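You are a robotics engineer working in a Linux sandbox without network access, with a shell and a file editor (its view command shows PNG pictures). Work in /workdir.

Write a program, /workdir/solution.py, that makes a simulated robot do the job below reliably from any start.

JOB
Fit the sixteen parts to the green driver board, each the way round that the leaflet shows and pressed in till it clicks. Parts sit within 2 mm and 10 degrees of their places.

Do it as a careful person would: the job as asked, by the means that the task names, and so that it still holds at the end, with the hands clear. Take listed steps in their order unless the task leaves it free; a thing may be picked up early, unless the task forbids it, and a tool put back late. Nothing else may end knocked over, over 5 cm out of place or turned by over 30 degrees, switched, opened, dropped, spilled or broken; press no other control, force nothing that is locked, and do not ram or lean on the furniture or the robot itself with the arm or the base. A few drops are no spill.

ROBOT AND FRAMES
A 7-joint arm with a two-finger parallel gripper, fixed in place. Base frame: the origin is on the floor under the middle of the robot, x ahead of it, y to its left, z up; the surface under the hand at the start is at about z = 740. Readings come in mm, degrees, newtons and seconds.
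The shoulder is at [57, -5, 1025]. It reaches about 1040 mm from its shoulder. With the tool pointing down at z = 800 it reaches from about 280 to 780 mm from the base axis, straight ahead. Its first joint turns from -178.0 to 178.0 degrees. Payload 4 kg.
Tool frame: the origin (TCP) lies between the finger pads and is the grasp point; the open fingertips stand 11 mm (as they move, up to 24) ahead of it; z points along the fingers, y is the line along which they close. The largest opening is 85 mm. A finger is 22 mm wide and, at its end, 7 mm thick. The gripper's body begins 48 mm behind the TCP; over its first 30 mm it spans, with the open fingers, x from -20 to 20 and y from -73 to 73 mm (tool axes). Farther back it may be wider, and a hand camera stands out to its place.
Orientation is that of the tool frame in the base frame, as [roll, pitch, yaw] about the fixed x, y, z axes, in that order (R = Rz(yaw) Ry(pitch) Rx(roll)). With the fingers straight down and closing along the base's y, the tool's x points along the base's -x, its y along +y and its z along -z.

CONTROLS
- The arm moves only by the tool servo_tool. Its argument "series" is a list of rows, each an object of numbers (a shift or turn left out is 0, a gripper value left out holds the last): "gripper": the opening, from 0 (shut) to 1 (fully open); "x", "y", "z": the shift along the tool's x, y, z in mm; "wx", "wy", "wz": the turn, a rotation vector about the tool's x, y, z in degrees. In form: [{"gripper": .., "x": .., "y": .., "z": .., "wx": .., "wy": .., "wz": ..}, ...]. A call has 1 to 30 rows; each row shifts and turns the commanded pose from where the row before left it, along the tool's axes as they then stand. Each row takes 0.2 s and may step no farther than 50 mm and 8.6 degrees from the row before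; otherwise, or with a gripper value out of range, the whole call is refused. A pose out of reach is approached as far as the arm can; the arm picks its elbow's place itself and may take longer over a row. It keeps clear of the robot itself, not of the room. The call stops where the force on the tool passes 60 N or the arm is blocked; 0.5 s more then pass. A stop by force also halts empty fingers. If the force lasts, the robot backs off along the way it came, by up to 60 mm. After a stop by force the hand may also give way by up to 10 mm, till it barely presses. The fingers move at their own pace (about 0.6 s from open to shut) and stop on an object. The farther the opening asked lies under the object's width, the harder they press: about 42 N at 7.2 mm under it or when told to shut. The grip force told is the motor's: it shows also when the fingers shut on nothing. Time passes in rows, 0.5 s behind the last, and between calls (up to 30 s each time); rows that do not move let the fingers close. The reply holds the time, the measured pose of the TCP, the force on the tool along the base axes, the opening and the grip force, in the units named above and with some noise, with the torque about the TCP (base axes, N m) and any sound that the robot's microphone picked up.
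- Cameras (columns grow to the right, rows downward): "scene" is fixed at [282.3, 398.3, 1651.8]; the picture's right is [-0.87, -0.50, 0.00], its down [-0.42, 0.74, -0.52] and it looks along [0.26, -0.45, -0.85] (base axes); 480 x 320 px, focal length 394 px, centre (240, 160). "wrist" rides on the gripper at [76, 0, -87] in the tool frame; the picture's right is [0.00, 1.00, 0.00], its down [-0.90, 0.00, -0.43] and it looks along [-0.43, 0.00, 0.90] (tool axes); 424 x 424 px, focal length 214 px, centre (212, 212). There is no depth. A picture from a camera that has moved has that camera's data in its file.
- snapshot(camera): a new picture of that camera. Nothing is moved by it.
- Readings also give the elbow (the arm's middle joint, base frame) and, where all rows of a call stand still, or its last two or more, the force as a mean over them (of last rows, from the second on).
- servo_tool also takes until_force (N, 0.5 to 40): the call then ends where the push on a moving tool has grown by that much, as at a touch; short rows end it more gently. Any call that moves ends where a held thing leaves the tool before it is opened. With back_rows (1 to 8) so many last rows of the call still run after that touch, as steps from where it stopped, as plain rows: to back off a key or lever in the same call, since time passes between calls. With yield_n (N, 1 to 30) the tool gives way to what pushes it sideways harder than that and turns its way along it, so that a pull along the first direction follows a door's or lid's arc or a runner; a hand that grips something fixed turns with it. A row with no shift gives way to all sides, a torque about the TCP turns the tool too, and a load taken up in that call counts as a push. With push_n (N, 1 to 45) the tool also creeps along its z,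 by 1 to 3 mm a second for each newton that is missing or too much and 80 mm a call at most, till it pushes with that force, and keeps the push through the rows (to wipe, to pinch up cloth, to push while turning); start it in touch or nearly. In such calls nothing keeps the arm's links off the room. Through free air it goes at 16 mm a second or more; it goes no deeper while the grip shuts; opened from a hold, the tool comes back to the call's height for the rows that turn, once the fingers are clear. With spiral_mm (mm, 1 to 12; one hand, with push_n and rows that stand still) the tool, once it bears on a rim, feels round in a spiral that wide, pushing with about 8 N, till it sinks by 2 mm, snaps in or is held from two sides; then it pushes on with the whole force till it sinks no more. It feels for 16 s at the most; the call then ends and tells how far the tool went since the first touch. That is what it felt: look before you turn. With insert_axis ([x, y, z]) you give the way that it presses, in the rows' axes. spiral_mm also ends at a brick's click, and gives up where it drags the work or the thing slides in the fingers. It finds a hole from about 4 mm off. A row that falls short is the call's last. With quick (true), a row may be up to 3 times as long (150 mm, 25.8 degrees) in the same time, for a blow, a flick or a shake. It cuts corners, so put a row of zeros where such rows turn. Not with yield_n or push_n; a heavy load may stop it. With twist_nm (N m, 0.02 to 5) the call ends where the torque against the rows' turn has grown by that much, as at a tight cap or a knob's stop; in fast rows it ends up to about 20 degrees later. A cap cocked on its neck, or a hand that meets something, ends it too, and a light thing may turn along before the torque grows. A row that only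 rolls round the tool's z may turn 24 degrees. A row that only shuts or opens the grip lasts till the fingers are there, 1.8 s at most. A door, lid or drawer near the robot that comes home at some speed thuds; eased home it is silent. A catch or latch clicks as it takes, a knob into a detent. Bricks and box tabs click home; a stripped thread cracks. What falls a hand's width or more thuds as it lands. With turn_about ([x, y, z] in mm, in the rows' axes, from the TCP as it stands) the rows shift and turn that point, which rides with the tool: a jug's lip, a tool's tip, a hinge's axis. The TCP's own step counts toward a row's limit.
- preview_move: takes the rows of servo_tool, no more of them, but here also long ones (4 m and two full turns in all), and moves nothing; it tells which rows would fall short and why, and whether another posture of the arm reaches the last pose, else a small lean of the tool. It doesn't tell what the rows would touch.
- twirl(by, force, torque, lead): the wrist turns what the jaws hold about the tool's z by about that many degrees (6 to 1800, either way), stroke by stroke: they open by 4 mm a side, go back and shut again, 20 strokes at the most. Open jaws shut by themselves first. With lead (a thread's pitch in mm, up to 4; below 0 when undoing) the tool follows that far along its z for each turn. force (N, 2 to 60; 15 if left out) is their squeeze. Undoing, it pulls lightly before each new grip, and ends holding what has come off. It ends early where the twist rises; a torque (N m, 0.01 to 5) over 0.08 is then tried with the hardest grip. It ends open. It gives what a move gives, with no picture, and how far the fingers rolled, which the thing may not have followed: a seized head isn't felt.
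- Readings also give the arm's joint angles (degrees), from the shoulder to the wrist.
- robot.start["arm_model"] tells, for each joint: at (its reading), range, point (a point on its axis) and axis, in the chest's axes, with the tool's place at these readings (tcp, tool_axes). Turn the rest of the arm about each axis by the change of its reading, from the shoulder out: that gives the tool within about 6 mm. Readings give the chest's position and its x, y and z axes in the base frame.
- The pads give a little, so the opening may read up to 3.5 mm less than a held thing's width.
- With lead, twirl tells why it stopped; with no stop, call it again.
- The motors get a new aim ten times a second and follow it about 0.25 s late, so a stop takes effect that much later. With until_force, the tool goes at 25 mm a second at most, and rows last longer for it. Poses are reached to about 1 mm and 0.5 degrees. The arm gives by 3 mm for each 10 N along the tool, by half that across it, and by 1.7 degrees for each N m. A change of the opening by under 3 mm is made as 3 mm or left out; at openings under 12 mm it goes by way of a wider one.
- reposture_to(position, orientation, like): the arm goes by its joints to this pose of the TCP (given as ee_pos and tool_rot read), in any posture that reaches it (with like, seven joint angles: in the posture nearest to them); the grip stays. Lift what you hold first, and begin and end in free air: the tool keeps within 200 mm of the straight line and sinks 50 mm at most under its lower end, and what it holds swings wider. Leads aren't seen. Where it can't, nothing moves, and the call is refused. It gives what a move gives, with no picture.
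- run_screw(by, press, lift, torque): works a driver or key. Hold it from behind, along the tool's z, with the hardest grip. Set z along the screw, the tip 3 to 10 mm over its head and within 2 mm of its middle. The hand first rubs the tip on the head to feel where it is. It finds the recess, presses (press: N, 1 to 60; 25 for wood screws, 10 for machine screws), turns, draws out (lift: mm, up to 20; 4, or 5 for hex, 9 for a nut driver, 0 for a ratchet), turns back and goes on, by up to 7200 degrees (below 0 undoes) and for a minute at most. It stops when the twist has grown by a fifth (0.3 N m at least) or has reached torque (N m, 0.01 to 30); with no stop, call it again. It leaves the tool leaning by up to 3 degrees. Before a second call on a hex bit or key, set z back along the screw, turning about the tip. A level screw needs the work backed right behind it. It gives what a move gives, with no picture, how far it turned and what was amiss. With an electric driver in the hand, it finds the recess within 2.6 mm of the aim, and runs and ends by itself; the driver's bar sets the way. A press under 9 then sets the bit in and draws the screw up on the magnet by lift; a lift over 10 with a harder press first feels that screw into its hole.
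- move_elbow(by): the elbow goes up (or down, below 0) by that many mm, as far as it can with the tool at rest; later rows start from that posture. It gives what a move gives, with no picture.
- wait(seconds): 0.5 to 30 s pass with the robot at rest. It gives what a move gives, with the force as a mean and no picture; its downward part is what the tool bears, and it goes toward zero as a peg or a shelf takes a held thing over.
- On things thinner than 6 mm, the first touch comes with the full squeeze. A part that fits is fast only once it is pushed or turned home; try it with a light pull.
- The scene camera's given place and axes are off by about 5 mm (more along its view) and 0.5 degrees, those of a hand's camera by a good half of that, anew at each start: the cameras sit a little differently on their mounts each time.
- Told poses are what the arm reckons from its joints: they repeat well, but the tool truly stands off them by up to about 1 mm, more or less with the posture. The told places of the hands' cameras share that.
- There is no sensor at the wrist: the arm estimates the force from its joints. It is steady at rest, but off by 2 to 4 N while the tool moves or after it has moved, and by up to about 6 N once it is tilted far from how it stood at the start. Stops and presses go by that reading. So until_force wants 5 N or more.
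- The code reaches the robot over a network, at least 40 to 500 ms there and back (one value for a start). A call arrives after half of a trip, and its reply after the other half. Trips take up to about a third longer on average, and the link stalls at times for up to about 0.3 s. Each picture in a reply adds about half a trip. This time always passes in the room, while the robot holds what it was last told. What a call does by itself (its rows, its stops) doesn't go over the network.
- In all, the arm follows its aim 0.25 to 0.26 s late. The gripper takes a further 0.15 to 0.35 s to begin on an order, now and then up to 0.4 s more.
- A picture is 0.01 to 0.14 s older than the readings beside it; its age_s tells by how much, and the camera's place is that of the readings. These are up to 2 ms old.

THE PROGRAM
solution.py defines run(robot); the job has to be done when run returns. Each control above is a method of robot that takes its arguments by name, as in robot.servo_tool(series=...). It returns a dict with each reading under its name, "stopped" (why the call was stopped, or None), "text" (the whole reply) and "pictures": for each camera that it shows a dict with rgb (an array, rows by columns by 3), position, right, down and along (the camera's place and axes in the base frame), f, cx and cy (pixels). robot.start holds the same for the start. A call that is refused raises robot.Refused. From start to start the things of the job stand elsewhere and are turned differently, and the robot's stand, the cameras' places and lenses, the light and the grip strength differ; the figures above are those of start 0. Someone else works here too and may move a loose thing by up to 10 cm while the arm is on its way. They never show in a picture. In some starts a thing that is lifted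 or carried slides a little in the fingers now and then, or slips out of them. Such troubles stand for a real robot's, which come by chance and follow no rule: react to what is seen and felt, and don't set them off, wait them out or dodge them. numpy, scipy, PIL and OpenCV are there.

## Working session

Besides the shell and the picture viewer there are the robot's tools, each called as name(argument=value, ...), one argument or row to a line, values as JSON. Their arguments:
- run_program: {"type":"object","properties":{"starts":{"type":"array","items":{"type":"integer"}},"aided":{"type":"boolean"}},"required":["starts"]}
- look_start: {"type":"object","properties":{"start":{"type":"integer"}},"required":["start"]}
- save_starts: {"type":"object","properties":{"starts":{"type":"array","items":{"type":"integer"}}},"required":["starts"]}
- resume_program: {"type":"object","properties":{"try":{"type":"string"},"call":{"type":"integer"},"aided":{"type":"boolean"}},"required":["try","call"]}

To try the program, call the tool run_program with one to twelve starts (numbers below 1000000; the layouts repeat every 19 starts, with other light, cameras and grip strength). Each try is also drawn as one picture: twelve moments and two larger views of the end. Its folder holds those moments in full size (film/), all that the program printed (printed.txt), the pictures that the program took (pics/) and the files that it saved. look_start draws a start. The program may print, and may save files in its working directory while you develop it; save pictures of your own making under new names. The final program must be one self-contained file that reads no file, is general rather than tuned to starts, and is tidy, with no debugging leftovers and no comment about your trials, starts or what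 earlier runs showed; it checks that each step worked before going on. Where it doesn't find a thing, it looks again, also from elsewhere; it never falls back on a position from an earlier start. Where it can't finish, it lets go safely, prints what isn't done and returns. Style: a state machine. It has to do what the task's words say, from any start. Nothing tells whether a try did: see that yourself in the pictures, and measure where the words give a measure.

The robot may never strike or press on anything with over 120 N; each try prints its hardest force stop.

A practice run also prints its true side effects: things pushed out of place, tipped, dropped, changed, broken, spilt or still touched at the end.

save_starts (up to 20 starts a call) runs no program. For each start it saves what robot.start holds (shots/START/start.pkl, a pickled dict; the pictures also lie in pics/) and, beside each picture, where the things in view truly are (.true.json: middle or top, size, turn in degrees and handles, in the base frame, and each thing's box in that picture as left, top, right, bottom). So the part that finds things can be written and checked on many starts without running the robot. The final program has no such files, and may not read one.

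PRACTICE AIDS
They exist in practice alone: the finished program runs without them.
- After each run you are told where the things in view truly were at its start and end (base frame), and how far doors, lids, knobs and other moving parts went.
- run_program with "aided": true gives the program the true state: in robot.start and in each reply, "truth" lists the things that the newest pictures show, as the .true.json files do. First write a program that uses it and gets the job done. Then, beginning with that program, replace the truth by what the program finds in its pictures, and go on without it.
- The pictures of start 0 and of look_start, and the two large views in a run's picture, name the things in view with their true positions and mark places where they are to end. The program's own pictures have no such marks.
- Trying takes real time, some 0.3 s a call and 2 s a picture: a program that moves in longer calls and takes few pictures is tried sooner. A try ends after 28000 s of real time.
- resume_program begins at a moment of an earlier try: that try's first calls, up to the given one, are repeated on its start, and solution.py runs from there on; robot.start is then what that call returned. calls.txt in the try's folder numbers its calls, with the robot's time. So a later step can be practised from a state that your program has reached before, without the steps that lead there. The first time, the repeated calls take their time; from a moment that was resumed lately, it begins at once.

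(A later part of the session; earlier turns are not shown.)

run_program(
  starts=[0,1,3],
  aided=true,
)

```text
start 0: the program crashed; ended at 7 s after 2 calls; force stops 0; side effects: none; picture: runs/014_start0/film.png
truly, at the start (base frame, mm): driver board middle [514.0, -128.0, 761.0], turned 59.0 degrees; controller module middle [762.0, -160.0, 756.0], turned -137.0 degrees; pulse timer chip middle [693.0, 250.0, 760.0], turned -136.0 degrees; power module middle [694.0, -102.0, 759.0], turned -63.0 degrees; capacitor middle [550.0, -338.0, 757.0], turned 56.0 degrees; motor driver middle [742.0, 79.0, 759.0], turned 28.0 degrees; terminal plug middle [532.0, 130.0, 757.0], turned 172.0 degrees; motor driver middle [623.0, 54.0, 759.0], turned 152.0 degrees; terminal plug middle [610.0, 298.0, 759.0], turned 2.0 degrees; motor driver middle [590.0, 224.0, 765.0], turned -25.0 degrees; terminal plug middle [610.0, 331.0, 750.0], turned -118.0 degrees; motor driver middle [474.0, 161.0, 750.0], turned 163.0 degrees; terminal plug middle [534.0, 215.0, 759.0], turned 146.0 degrees; relay middle [798.0, -55.0, 765.0], turned -114.0 degrees; red fuse middle [672.0, -397.0, 747.0], turned 96.0 degrees; relay middle [794.0, -369.0, 765.0], turned 150.0 degrees
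truly, at the end (base frame, mm): driver board middle [514.0, -128.0, 761.0], turned 59.0 degrees; controller module middle [762.0, -160.0, 756.0], turned -137.0 degrees; pulse timer chip middle [693.0, 250.0, 760.0], turned -136.0 degrees; power module middle [694.0, -102.0, 759.0], turned -63.0 degrees; capacitor middle [550.0, -338.0, 757.0], turned 56.0 degrees; motor driver middle [742.0, 79.0, 759.0], turned 28.0 degrees; terminal plug middle [532.0, 130.0, 757.0], turned 172.0 degrees; motor driver middle [623.0, 54.0, 759.0], turned 152.0 degrees; terminal plug middle [610.0, 298.0, 759.0], turned 2.0 degrees; motor driver middle [590.0, 224.0, 765.0], turned -25.0 degrees; terminal plug middle [610.0, 331.0, 750.0], turned -118.0 degrees; motor driver middle [474.0, 161.0, 750.0], turned 163.0 degrees; terminal plug middle [534.0, 215.0, 759.0], turned 146.0 degrees; relay middle [798.0, -55.0, 765.0], turned -114.0 degrees; relay middle [794.0, -369.0, 765.0], turned 150.0 degrees; blue wiping cloth middle [625.0, -538.0, 754.0], its own corners [[751.0, -649.0, 741.0], [753.0, -458.0, 741.0], [501.0, -447.0, 741.0], [495.0, -605.0, 741.0]], 45% lying open

    state=state()
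  File "solution.py", line 1702, in survey
    views = self.look_over_table()
  File "solution.py", line 1695, in look_over_table
    views.append(self.arm.look())
                 ~~~~~~~~~~~~~^^
  File "solution.py", line 2075, in g
    r=f(*a,**k);after(r,*a,**k);return r
  File "solution.py", line 1315, in look
    view = View(self.reply["pictures"]["wrist"], self.gap, self.mount)
                                                 ^^^^^^^^
  File "solution.py", line 1219, in gap
    return self.reply["finger_gap"]
           ~~~~~~~~~~^^^^^^^^^^^^^^
KeyError: 'finger_gap'

Traceback (most recent call last):
  File "solution.py", line 2123, in run
    print('fitted',len(job.fitted),'calls',spy.n,'pics',spy.pics,'real %d cpu %d sim %d'%(time.time()-t0,time.process_time(),job.arm.reply['t']),'fails',{SOCKETS.index(k[1]):v for k,v in job.tries.items() if isinstance(k,tuple) and k[0]=='failures' and v})
                                                                                                                             ~~~~~~~~~~~~~^^^^^
KeyError: 't'

start 1: the program crashed; ended at 9 s after 3 calls; force stops 0; side effects: none; picture: runs/014_start1/film.png
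truly, at the start (base frame, mm): driver board middle [586.0, 146.0, 761.0], turned 100.0 degrees; controller module middle [756.0, 77.0, 756.0], turned 86.0 degrees; pulse timer chip middle [798.0, 392.0, 754.0], turned 56.0 degrees; power module middle [714.0, -23.0, 765.0], turned 88.0 degrees; capacitor middle [683.0, -79.0, 763.0], turned 26.0 degrees; motor driver middle [802.0, 225.0, 759.0], turned -34.0 degrees; terminal plug middle [572.0, 328.0, 765.0], turned 38.0 degrees; motor driver middle [686.0, 510.0, 759.0], turned -18.0 degrees; terminal plug middle [627.0, 363.0, 765.0], turned -122.0 degrees; motor driver middle [553.0, 460.0, 765.0], turned -90.0 degrees; terminal plug middle [520.0, 489.0, 759.0], turned -103.0 degrees; motor driver middle [626.0, 526.0, 750.0], turned -106.0 degrees; terminal plug middle [514.0, 419.0, 759.0], turned 117.0 degrees; relay middle [748.0, 149.0, 765.0], turned 105.0 degrees; red fuse middle [565.0, -172.0, 751.0], turned 139.0 degrees; relay middle [530.0, -143.0, 765.0], turned 129.0 degrees
truly, at the end (base frame, mm): driver board middle [586.0, 146.0, 761.0], turned 100.0 degrees; controller module middle [756.0, 77.0, 756.0], turned 86.0 degrees; pulse timer chip middle [798.0, 392.0, 754.0], turned 56.0 degrees; power module middle [714.0, -23.0, 765.0], turned 88.0 degrees; capacitor middle [683.0, -79.0, 763.0], turned 26.0 degrees; motor driver middle [802.0, 225.0, 759.0], turned -34.0 degrees; terminal plug middle [572.0, 328.0, 765.0], turned 38.0 degrees; motor driver middle [686.0, 510.0, 759.0], turned -18.0 degrees; terminal plug middle [627.0, 363.0, 765.0], turned -122.0 degrees; motor driver middle [553.0, 460.0, 765.0], turned -90.0 degrees; terminal plug middle [520.0, 489.0, 759.0],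 turned -103.0 degrees; motor driver middle [626.0, 526.0, 750.0], turned -106.0 degrees; terminal plug middle [514.0, 419.0, 759.0], turned 117.0 degrees; relay middle [748.0, 149.0, 765.0], turned 105.0 degrees; red fuse middle [565.0, -172.0, 751.0], turned 139.0 degrees; relay middle [530.0, -143.0, 765.0], turned 129.0 degrees

    state=state()
  File "solution.py", line 1702, in survey
    views = self.look_over_table()
  File "solution.py", line 1695, in look_over_table
    views.append(self.arm.look())
                 ~~~~~~~~~~~~~^^
  File "solution.py", line 2075, in g
    r=f(*a,**k);after(r,*a,**k);return r
  File "solution.py", line 1315, in look
    view = View(self.reply["pictures"]["wrist"], self.gap, self.mount)
                                                 ^^^^^^^^
  File "solution.py", line 1219, in gap
    return self.reply["finger_gap"]
           ~~~~~~~~~~^^^^^^^^^^^^^^
KeyError: 'finger_gap'

Traceback (most recent call last):
  File "solution.py", line 2123, in run
    print('fitted',len(job.fitted),'calls',spy.n,'pics',spy.pics,'real %d cpu %d sim %d'%(time.time()-t0,time.process_time(),job.arm.reply['t']),'fails',{SOCKETS.index(k[1]):v for k,v in job.tries.items() if isinstance(k,tuple) and k[0]=='failures' and v})
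                                                                                                                             ~~~~~~~~~~~~~^^^^^
KeyError: 't'

start 3: the program crashed; ended at 6 s after 2 calls; force stops 0; side effects: none; picture: runs/014_start3/film.png
truly, at the start (base frame, mm): driver board middle [642.0, 37.0, 761.0], turned 178.0 degrees; controller module middle [767.0, 169.0, 756.0], turned -102.0 degrees; pulse timer chip middle [851.0, 312.0, 745.0], turned 81.0 degrees; power module middle [769.0, -152.0, 764.0], turned -71.0 degrees; capacitor middle [623.0, -94.0, 763.0], turned -178.0 degrees; motor driver middle [693.0, 166.0, 759.0], turned 30.0 degrees; terminal plug middle [531.0, 160.0, 759.0], turned 72.0 degrees; motor driver middle [634.0, 413.0, 759.0], turned 157.0 degrees; terminal plug middle [516.0, 283.0, 759.0], turned 43.0 degrees; motor driver middle [494.0, 325.0, 750.0], turned -169.0 degrees; terminal plug middle [611.0, 355.0, 765.0], turned -173.0 degrees; motor driver middle [572.0, 332.0, 765.0], turned -165.0 degrees; terminal plug middle [574.0, 408.0, 757.0], turned 68.0 degrees; relay middle [721.0, -102.0, 771.0], turned 49.0 degrees; red fuse middle [685.0, -277.0, 751.0], turned -172.0 degrees; relay middle [751.0, -327.0, 746.0], turned -87.0 degrees
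truly, at the end (base frame, mm): driver board middle [642.0, 37.0, 761.0], turned 178.0 degrees; controller module middle [767.0, 169.0, 756.0], turned -102.0 degrees; pulse timer chip middle [851.0, 312.0, 745.0], turned 81.0 degrees; power module middle [769.0, -152.0, 764.0], turned -71.0 degrees; capacitor middle [623.0, -94.0, 763.0], turned -178.0 degrees; motor driver middle [693.0, 166.0, 759.0], turned 30.0 degrees; terminal plug middle [531.0, 160.0, 759.0], turned 72.0 degrees; motor driver middle [634.0, 413.0, 759.0], turned 157.0 degrees; terminal plug middle [516.0, 283.0, 759.0], turned 43.0 degrees; motor driver middle [494.0, 325.0, 750.0], turned -169.0 degrees; terminal plug middle [611.0, 355.0, 765.0], turned -173.0 degrees; motor driver middle [572.0, 332.0, 765.0], turned -165.0 degrees; terminal plug middle [574.0, 408.0, 757.0], turned 68.0 degrees; relay middle [721.0, -102.0, 771.0], turned 49.0 degrees; relay middle [751.0, -327.0, 746.0], turned -87.0 degrees; blue wiping cloth middle [625.0, -438.0, 754.0], its own corners [[751.0, -549.0, 741.0], [753.0, -358.0, 741.0], [501.0, -347.0, 741.0], [495.0, -505.0, 741.0]], 45% lying open

    state=state()
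  File "solution.py", line 1702, in survey
    views = self.look_over_table()
  File "solution.py", line 1695, in look_over_table
    views.append(self.arm.look())
                 ~~~~~~~~~~~~~^^
  File "solution.py", line 2075, in g
    r=f(*a,**k);after(r,*a,**k);return r
  File "solution.py", line 1315, in look
    view = View(self.reply["pictures"]["wrist"], self.gap, self.mount)
                                                 ^^^^^^^^
  File "solution.py", line 1219, in gap
    return self.reply["finger_gap"]
           ~~~~~~~~~~^^^^^^^^^^^^^^
KeyError: 'finger_gap'

Traceback (most recent call last):
  File "solution.py", line 2123, in run
    print('fitted',len(job.fitted),'calls',spy.n,'pics',spy.pics,'real %d cpu %d sim %d'%(time.time()-t0,time.process_time(),job.arm.reply['t']),'fails',{SOCKETS.index(k[1]):v for k,v in job.tries.items() if isinstance(k,tuple) and k[0]=='failures' and v})
                                                                                                                             ~~~~~~~~~~~~~^^^^^
KeyError: 't'
```

```bash
cd /workdir && wc -l src/*.py dev/trace.py && cat dev/build.sh
```

```text
    82 src/a_head.py
   129 src/b_shape.py
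    85 src/c_things.py
   182 src/d_fit.py
   135 src/e_board.py
   120 src/f_ground.py
   332 src/g_parts.py
   254 src/h_arm.py
   260 src/i_grasp.py
   474 src/j_job.py
    70 dev/trace.py
  2123 total
#!/bin/bash
# usage: build.sh [final | extra python lines]
cd /workdir
if [ "$1" = final ]; then cat src/*.py > solution.py; else cat src/*.py dev/trace.py > solution.py; printf '%s\n' "$@" >> solution.py; fi
python3 -c "import ast;ast.parse(open('solution.py').read())" && wc -l solution.py
IK posture() in src/g_arm.py matches robot to 2deg; reposture_to(like=) works (20deg/s, settles). Servo line lags ~2-3mm at reply when arm is stretched. Keep prints SHORT in runs (tool output echoes them); write logs to files. ~3 min real per 75 pictures.
Tray 700x300 with 2 pink pads fixed; glare can whiten parts. Dataset runs (dev/e5.py, load(dir) in dev/lib.py): runs/007_*, 008_*, 009_*.
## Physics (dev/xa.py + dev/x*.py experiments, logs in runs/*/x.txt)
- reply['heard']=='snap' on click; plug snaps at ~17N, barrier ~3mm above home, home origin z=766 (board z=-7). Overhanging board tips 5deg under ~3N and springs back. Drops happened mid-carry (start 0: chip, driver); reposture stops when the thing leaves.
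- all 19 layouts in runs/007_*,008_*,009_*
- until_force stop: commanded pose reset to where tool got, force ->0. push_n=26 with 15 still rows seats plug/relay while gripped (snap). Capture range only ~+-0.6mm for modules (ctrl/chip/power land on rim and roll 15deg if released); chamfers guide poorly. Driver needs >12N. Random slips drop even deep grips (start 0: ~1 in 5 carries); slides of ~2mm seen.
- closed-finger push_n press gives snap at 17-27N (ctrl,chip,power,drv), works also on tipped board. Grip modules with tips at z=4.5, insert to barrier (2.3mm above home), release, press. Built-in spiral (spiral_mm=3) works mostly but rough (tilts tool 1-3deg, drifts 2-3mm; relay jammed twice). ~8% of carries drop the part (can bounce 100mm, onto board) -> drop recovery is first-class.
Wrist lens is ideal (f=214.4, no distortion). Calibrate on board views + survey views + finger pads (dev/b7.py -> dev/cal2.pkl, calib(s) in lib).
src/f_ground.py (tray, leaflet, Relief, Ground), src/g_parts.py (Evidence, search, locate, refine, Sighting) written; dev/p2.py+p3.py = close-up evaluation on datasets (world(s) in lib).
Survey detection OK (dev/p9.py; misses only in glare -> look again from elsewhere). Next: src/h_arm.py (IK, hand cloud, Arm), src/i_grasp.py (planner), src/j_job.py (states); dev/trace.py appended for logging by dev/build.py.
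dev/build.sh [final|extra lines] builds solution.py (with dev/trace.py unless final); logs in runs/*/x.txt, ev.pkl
```

```bash
cd /workdir && cat src/a_head.py src/b_shape.py src/c_things.py
```

```text
import collections
import contextlib
import functools
import itertools
import math

import cv2
import numpy as np
from scipy import ndimage, optimize, spatial
from scipy.spatial.transform import Rotation

cv2.setNumThreads(1)


# --------------------------------------------------------------------------- geometry

X, Y, Z = np.eye(3)


def turn(vector):
    """Rotation matrix of a rotation vector in degrees."""
    return cv2.Rodrigues(np.radians(np.asarray(vector, float)))[0]


def turn_of(matrix):
    """Rotation vector, in degrees, of a rotation matrix."""
    return Rotation.from_matrix(matrix).as_rotvec(degrees=True)


def unit(vector):
    return vector / np.linalg.norm(vector)


def angle_between(a, b):
    return math.degrees(math.acos(np.clip(unit(a) @ unit(b), -1, 1)))


def swing(a, b):
    """The shortest rotation that takes direction a to direction b."""
    axis = np.cross(a, b)
    if np.linalg.norm(axis) < 1e-6:
        axis = np.cross(a, X if abs(unit(a)[0]) < 0.9 else Y)
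    return turn(unit(axis) * angle_between(a, b))


def skew(v):
    return np.array([[0, -v[2], v[1]], [v[2], 0, -v[0]], [-v[1], v[0], 0]])


class Pose:
    """A rigid frame: axes as the columns of R, origin t in mm."""

    def __init__(self, R=None, t=(0, 0, 0)):
        self.R = np.eye(3) if R is None else np.asarray(R, float)
        self.t = np.asarray(t, float)

    def __matmul__(self, other):
        if isinstance(other, Pose):
            return Pose(self.R @ other.R, self.R @ other.t + self.t)
        return np.asarray(other, float) @ self.R.T + self.t

    def inv(self):
        return Pose(self.R.T, -self.R.T @ self.t)

    def shifted(self, shift):
        return Pose(self.R, self.t + shift)

    def nudged(self, twist):
        """Shifted by twist[:3] and turned about its own origin by twist[3:] (radians, outer axes)."""
        return Pose(turn(np.degrees(twist[3:])) @ self.R, self.t + twist[:3])

    def angle_to(self, other):
        return math.degrees(math.acos(np.clip((np.sum(self.R * other.R) - 1) / 2, -1, 1)))


CORNERS = np.array(list(itertools.product((0, 1), repeat=3)), bool)


def corners(lo, hi):
    return np.where(CORNERS, np.asarray(hi, float)[..., None, :], np.asarray(lo, float)[..., None, :])


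# --------------------------------------------------------------------------- shapes

COLOURS = {
    "black": (39, 36, 34), "grey": (80, 76, 73), "metal": (145, 134, 124), "white": (190, 181, 170),
    "gold": (118, 84, 34), "yellow": (187, 142, 34), "orange": (170, 87, 32), "red": (162, 47, 40),
    "maroon": (105, 33, 28), "purple": (72, 39, 76), "navy": (49, 50, 77), "blue": (47, 66, 116), "green": (56, 107, 58),
}
MATERIALS = list(COLOURS)
FACES = 12
NORMALS = np.array([-X, X, -Y, Y, -Z, Z])
SECTORS = np.radians((np.arange(FACES - 2) + 0.5) * 360 / (FACES - 2) - 180)
ROUND_NORMALS = np.vstack([-Z, Z, np.c_[np.cos(SECTORS), np.sin(SECTORS), 0 * SECTORS]])


class Solid:
    """A box, an upright cylinder ("round"), a box turned by 45 degrees ("diamond") or a row of pins."""

    def __init__(self, material, x, y, z, form="box", pins=None):
        spans = [(-s, s) if np.isscalar(s) else s for s in (x, y, z)]
        self.lo, self.hi = np.sort(np.array(spans, float)).T
        self.material, self.form, self.pins = material, form, pins

    def shifted(self, shift):
        return Solid(self.material, *zip(self.lo + shift, self.hi + shift), self.form, self.pins)

    def tips(self):
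        """The corners, or for a round solid points on its two rims."""
        if self.form == "box":
            return corners(self.lo, self.hi)
        bearings = np.radians(np.arange(0, 360, 22.5 if self.form == "round" else 90))
        ring = np.array([(math.cos(b), math.sin(b), z) for b in bearings for z in (-1, 1)])
        return (self.lo + self.hi + ring * (self.hi - self.lo)) / 2

    def hit(self, origin, rays, inverse):
        """Ray lengths to this solid (inf for a miss) and the faces that the rays meet."""
        middle, half = (self.lo + self.hi) / 2, (self.hi - self.lo) / 2
        o = (origin - middle).astype("f4")
        half = half.astype("f4")
        if self.form == "diamond":
            eighth = turn(45 * Z).astype("f4")
            o, half = eighth @ o, half * np.float32([0.7071, 0.7071, 1])
            inverse = 1 / (np.tensordot(eighth, rays, 1) + 1e-9)
        base = inverse * -o[:, None, None]
        spread = np.abs(inverse) * half[:, None, None]
        near, far = base - spread, base + spread
        if self.form == "round":
            a = rays[0] ** 2 + rays[1] ** 2 + 1e-9
            b = (o[0] * rays[0] + o[1] * rays[1]) / a
            root = b * b - (o[0] ** 2 + o[1] ** 2 - half[0] ** 2) / a
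            chord = np.sqrt(np.maximum(root, 0))
            length = np.maximum(-b - chord, near[2])
            inside = (root > 0) & (length < np.minimum(chord - b, far[2]))
            bearing = np.arctan2(o[1] + length * rays[1], o[0] + length * rays[0])
            sector = np.minimum((bearing / np.pi + 1) / 2 * (FACES - 2), FACES - 3).astype("i2")
            face = np.where(length == near[2], rays[2] < 0, 2 + sector)
        else:
            length = np.maximum(np.maximum(near[0], near[1]), near[2])
            leave = np.minimum(np.minimum(far[0], far[1]), far[2])
            inside = length < leave
            face = np.where(length == near[2], 4 + int(o[2] > 0), np.where(length == near[1], 2 + int(o[1] > 0), int(o[0] > 0)))
            if self.pins:
                count, width = self.pins
                axis = int(half[1] > half[0])
                pitch = (2 * half[axis] - width) / (count - 1)
                a, b = ((o[axis] + half[axis] + t * rays[axis]) / pitch for t in (length, leave))
                inside &= np.floor(np.maximum(a, b)) > np.minimum(a, b) - width / pitch
        return np.where(inside & (length > 0), length, np.inf), face


class Shape:
    """A rigid set of solids that can be drawn as a camera sees it."""

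    def __init__(self, solids):
        self.solids = solids
        self.corners = corners([s.lo for s in solids], [s.hi for s in solids])
        self.lo, self.hi = self.corners.min((0, 1)), self.corners.max((0, 1))
        self.middle = (self.lo + self.hi) / 2
        self.radius = np.linalg.norm(self.hi - self.lo) / 2
        self.material = np.repeat([MATERIALS.index(s.material) for s in solids], FACES)
        self.normals = np.vstack([ROUND_NORMALS if s.form == "round" else np.tile(NORMALS, (2, 1)) for s in solids])

    def hull(self):
        return spatial.ConvexHull(np.vstack([s.tips() for s in self.solids]))

    def tips(self):
        return self.hull.points[self.hull.vertices]

    def window(self, view, pose, margin):
        """The pixel window (left, top, right, bottom) round the shape, or None if it is out of sight."""
        uv, depth = view.project(pose @ self.corners.reshape(-1, 3))
        if depth.min() < 20:
            return None
        lo = np.maximum(np.floor(uv.min(0) - margin), 0).astype(int)
        hi = np.minimum(np.ceil(uv.max(0) + margin), view.size).astype(int)
        return (*lo, *hi) if (hi - lo).min() > 2 * margin else None

    def may_cover(self, view, pose, window):
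        uv, depth = view.project(pose @ corners(self.lo, self.hi))
        return depth.max() > 10 and (uv.min(0) < window[2:]).all() and (uv.max(0) > window[:2]).all()

    def draw(self, view, pose, window, fine=1):
        """Face numbers (-1 for none) and depths in a window, with fine x fine rays to a pixel."""
        left, top, right, bottom = window
        row, column = np.ogrid[:(bottom - top) * fine, :(right - left) * fine]
        u = left + (column + (row % fine + 0.5) / fine) / fine
        v = top + (row + 1 - (column % fine + 0.5) / fine) / fine
        camera = pose.inv() @ view.camera
        x, y = ((u - view.centre[0]) / view.f).astype("f4"), ((v - view.centre[1]) / view.f).astype("f4")
        axes = camera.R.astype("f4")[:, :, None, None]
        rays = axes[:, 0] * x + axes[:, 1] * y + axes[:, 2]
        inverse = 1 / (rays + np.float32(1e-9))
        label, depth = np.full(x.shape, -1, "i4"), np.full(x.shape, np.inf, "f4")
        uv, ahead = view.project(pose @ self.corners)
        uv[ahead.min(1) < 10, :2] = (left, top), (right, bottom)
        uv = np.clip(uv, -1e5, 1e5)
        first = np.maximum((uv.min(1) - (left, top)) * fine - 1, 0).astype(int)
        last = np.minimum((uv.max(1) - (left, top)) * fine + 2, x.shape[::-1]).astype(int)
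        for number, (solid, a, b) in enumerate(zip(self.solids, first, last)):
            if b[0] > a[0] and b[1] > a[1]:
                part = np.s_[..., a[1]:b[1], a[0]:b[0]]
                length, face = solid.hit(camera.t, rays[part], inverse[part])
                nearer = length < depth[part]
                np.copyto(depth[part], length, where=nearer)
                np.copyto(label[part], face + number * FACES, where=nearer)
        return label, depth


# --------------------------------------------------------------------------- the parts and the board
#
# A part's origin lies at its pin tips, and its axes are those of the board when it is fitted as the leaflet shows.
# The board's x runs to the right and its y up in the leaflet's view from above; z = 0 is the top of the sockets.

def pair(make):
    return [solid for side in (1, -1) for solid in make(side)]


def header(length, row, reach, count):
    """The two pin rows under a module, along x."""
    return pair(lambda s: [Solid("black", length, (s * row - 1.27, s * row + 1.27), (6, 8.5)),
                           Solid("gold", reach, (s * row - 0.35, s * row + 0.35), (0, 10.6), pins=(count, 0.8))])


def fuse(colour):
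    return [Solid(colour, 9.4, 1.75, (6.1, 17.6)), Solid(colour, 9.4, 2.4, (17.6, 19)),
            Solid("metal", 7.3, 0.35, (0, 6.1), pins=(2, 5.2))]


SHAPES = {kind: Shape(solids) for kind, solids in {
    "controller": [Solid("blue", 21.7, 9, (8.4, 10.1)), *header(18.65, 7.6, 16.7, 14),
                   Solid("metal", (-23.8, -14.4), 4, (10.1, 13.8)), Solid("black", 4.75, 4.75, (10.1, 11.2), "diamond"),
                   Solid("white", (8, 12.1), 1.85, (10.1, 12.1)), Solid("black", (15.15, 18.85), 2.75, (10.1, 11.3))],
    "chip": [Solid("black", 17.8, 6.9, (6, 10.2)), Solid("white", (-16.1, -10.9), 2.6, (9.8, 10.6), "round"),
             Solid("metal", (-7.2, 14.2), 1.1, (9.8, 10.5), pins=(11, 1.3)),
             *pair(lambda s: [Solid("metal", 16.7, (s * 7.7, s * 8.1), (0, 6), pins=(14, 0.9)),
                              Solid("metal", 17.1, (s * 6.9, s * 8.1), (5.4, 8.6), pins=(14, 1.4))])],
    "capacitor": [Solid("navy", 7.8, 7.8, (6, 29.6), "round"), Solid("metal", 6.4, 6.4, (28, 29.8), "round"),
                  Solid("white", (-4.8, 8.1), 6.45, (6.1, 29.55), "round"), Solid("white", (3.8, 7.5), 2.8, (28, 29.9)),
                  Solid("metal", 4.1, 0.45, (0, 6), pins=(2, 0.7))],
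    "power module": [Solid("maroon", 21.15, 10.15, (8.5, 10.35)), *header(18.65, 8.8, 16.8, 14),
                     Solid("metal", (-20.05, -12.05), 4, (10.35, 20), "round"), Solid("black", (-10.5, -1.3), 4.4, (10.35, 14.2)),
                     Solid("black", (1, 13.05), 5.8, (10.35, 17)), Solid("blue", (14.8, 19.6), 4.65, (10.35, 20.1))],
    "driver": [Solid("purple", 7.55, 10.05, (8.45, 10.25)), Solid("gold", 4.7, (-0.45, 9.35), (10.25, 20.6)),
               Solid("white", 2.1, (-8.8, -4.6), (10.25, 12.1), "round"),
               *pair(lambda s: [Solid("black", (s * 5.1, s * 7.55), 9.9, (6, 8.45)),
                                Solid("gold", (s * 5.9, s * 6.65), 8.3, (0, 10.6), pins=(8, 0.9))])],
    "plug": [Solid("green", 7.8, (-7.35, 5.3), (6.1, 19.7)), Solid("green", 6.8, 3.8, (0, 6.1)),
             Solid("black", 6.8, (-7.6, -7.3), (9, 15.9), pins=(3, 3.6)),
             *[Solid("metal", (x - 1.5, x + 1.5), (-3, 0), (18.7, 20.1), "round") for x in (-5, 0, 5)]],
    "relay": [Solid("orange", 14.2, 6.25, (9.2, 31.7)), Solid("black", 14.2, 6.25, (6.2, 9.2)),
              *pair(lambda s: [Solid("metal", 11, (s * 3.65, s * 4.15), (0, 6.2), pins=(4, 2.6))])],
    "yellow fuse": fuse("yellow"),
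    "red fuse": fuse("red"),
}.items()}


def twins(kind):
    """The turns of a part after which it looks and fits the same."""
    return [np.eye(3), turn(180 * Z)] if kind in ("relay", "yellow fuse", "red fuse") else [np.eye(3)]


def socket_shape(colour, x, y, bar=0.0):
    """An open box of these half sizes, with a bar between its two grooves."""
    solids = [Solid("gold", x - 2.4, y - 2.4, (-6.9, -6.4))]
    for outer, inner, top in ((0, 1.25, 0), (1.25, 2.4, -0.6)):
        solids += pair(lambda s: [Solid(colour, x - outer, (s * (y - outer), s * (y - inner)), (-6.9, top)),
                                  Solid(colour, (s * (x - outer), s * (x - inner)), y - inner, (-6.9, top))])
    if bar:
        solids.append(Solid(colour, *((x - 2.4, bar) if x > y else (bar, y - 2.4)), (-6.9, 0)))
    return Shape(solids)


class Socket:
    """A place on the board for one kind of part."""

    def __init__(self, kind, x, y, shape):
        self.kind, self.shape = kind, shape
        self.mouth, self.home = Pose(t=(x, y, 0)), Pose(t=(x, y, -6))


BOARD_SHAPE = Shape([Solid("grey", (-124, 126), 80, (-24, -13)), Solid("green", (-107, 109), 70, (-13, -7))])
COLUMNS = (-89, -49, -9, 31)
SOCKETS = [
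    Socket("controller", -81, 44, socket_shape("black", 21.75, 11.05, 5.65)),
    Socket("chip", -25, 44, socket_shape("black", 20.4, 11.1, 5.65)),
    Socket("capacitor", 85, 46, socket_shape("black", 7, 3.5)),
    Socket("power module", 33, 44, socket_shape("black", 21.8, 12.45, 6.95)),
    *[Socket("driver", x, -10, socket_shape("black", 9.9, 12.95, 4.45)) for x in COLUMNS],
    *[Socket("plug", x, -54, socket_shape("green", 9.85, 6.8)) for x in COLUMNS],
    Socket("yellow fuse", 95, 14, socket_shape("yellow", 10.2, 3.7)),
    Socket("red fuse", 67, 14, socket_shape("red", 10.2, 3.7)),
    *[Socket("relay", 81, y, socket_shape("black", 13.75, 7.3, 1.95)) for y in (-18, -54)],
]
```

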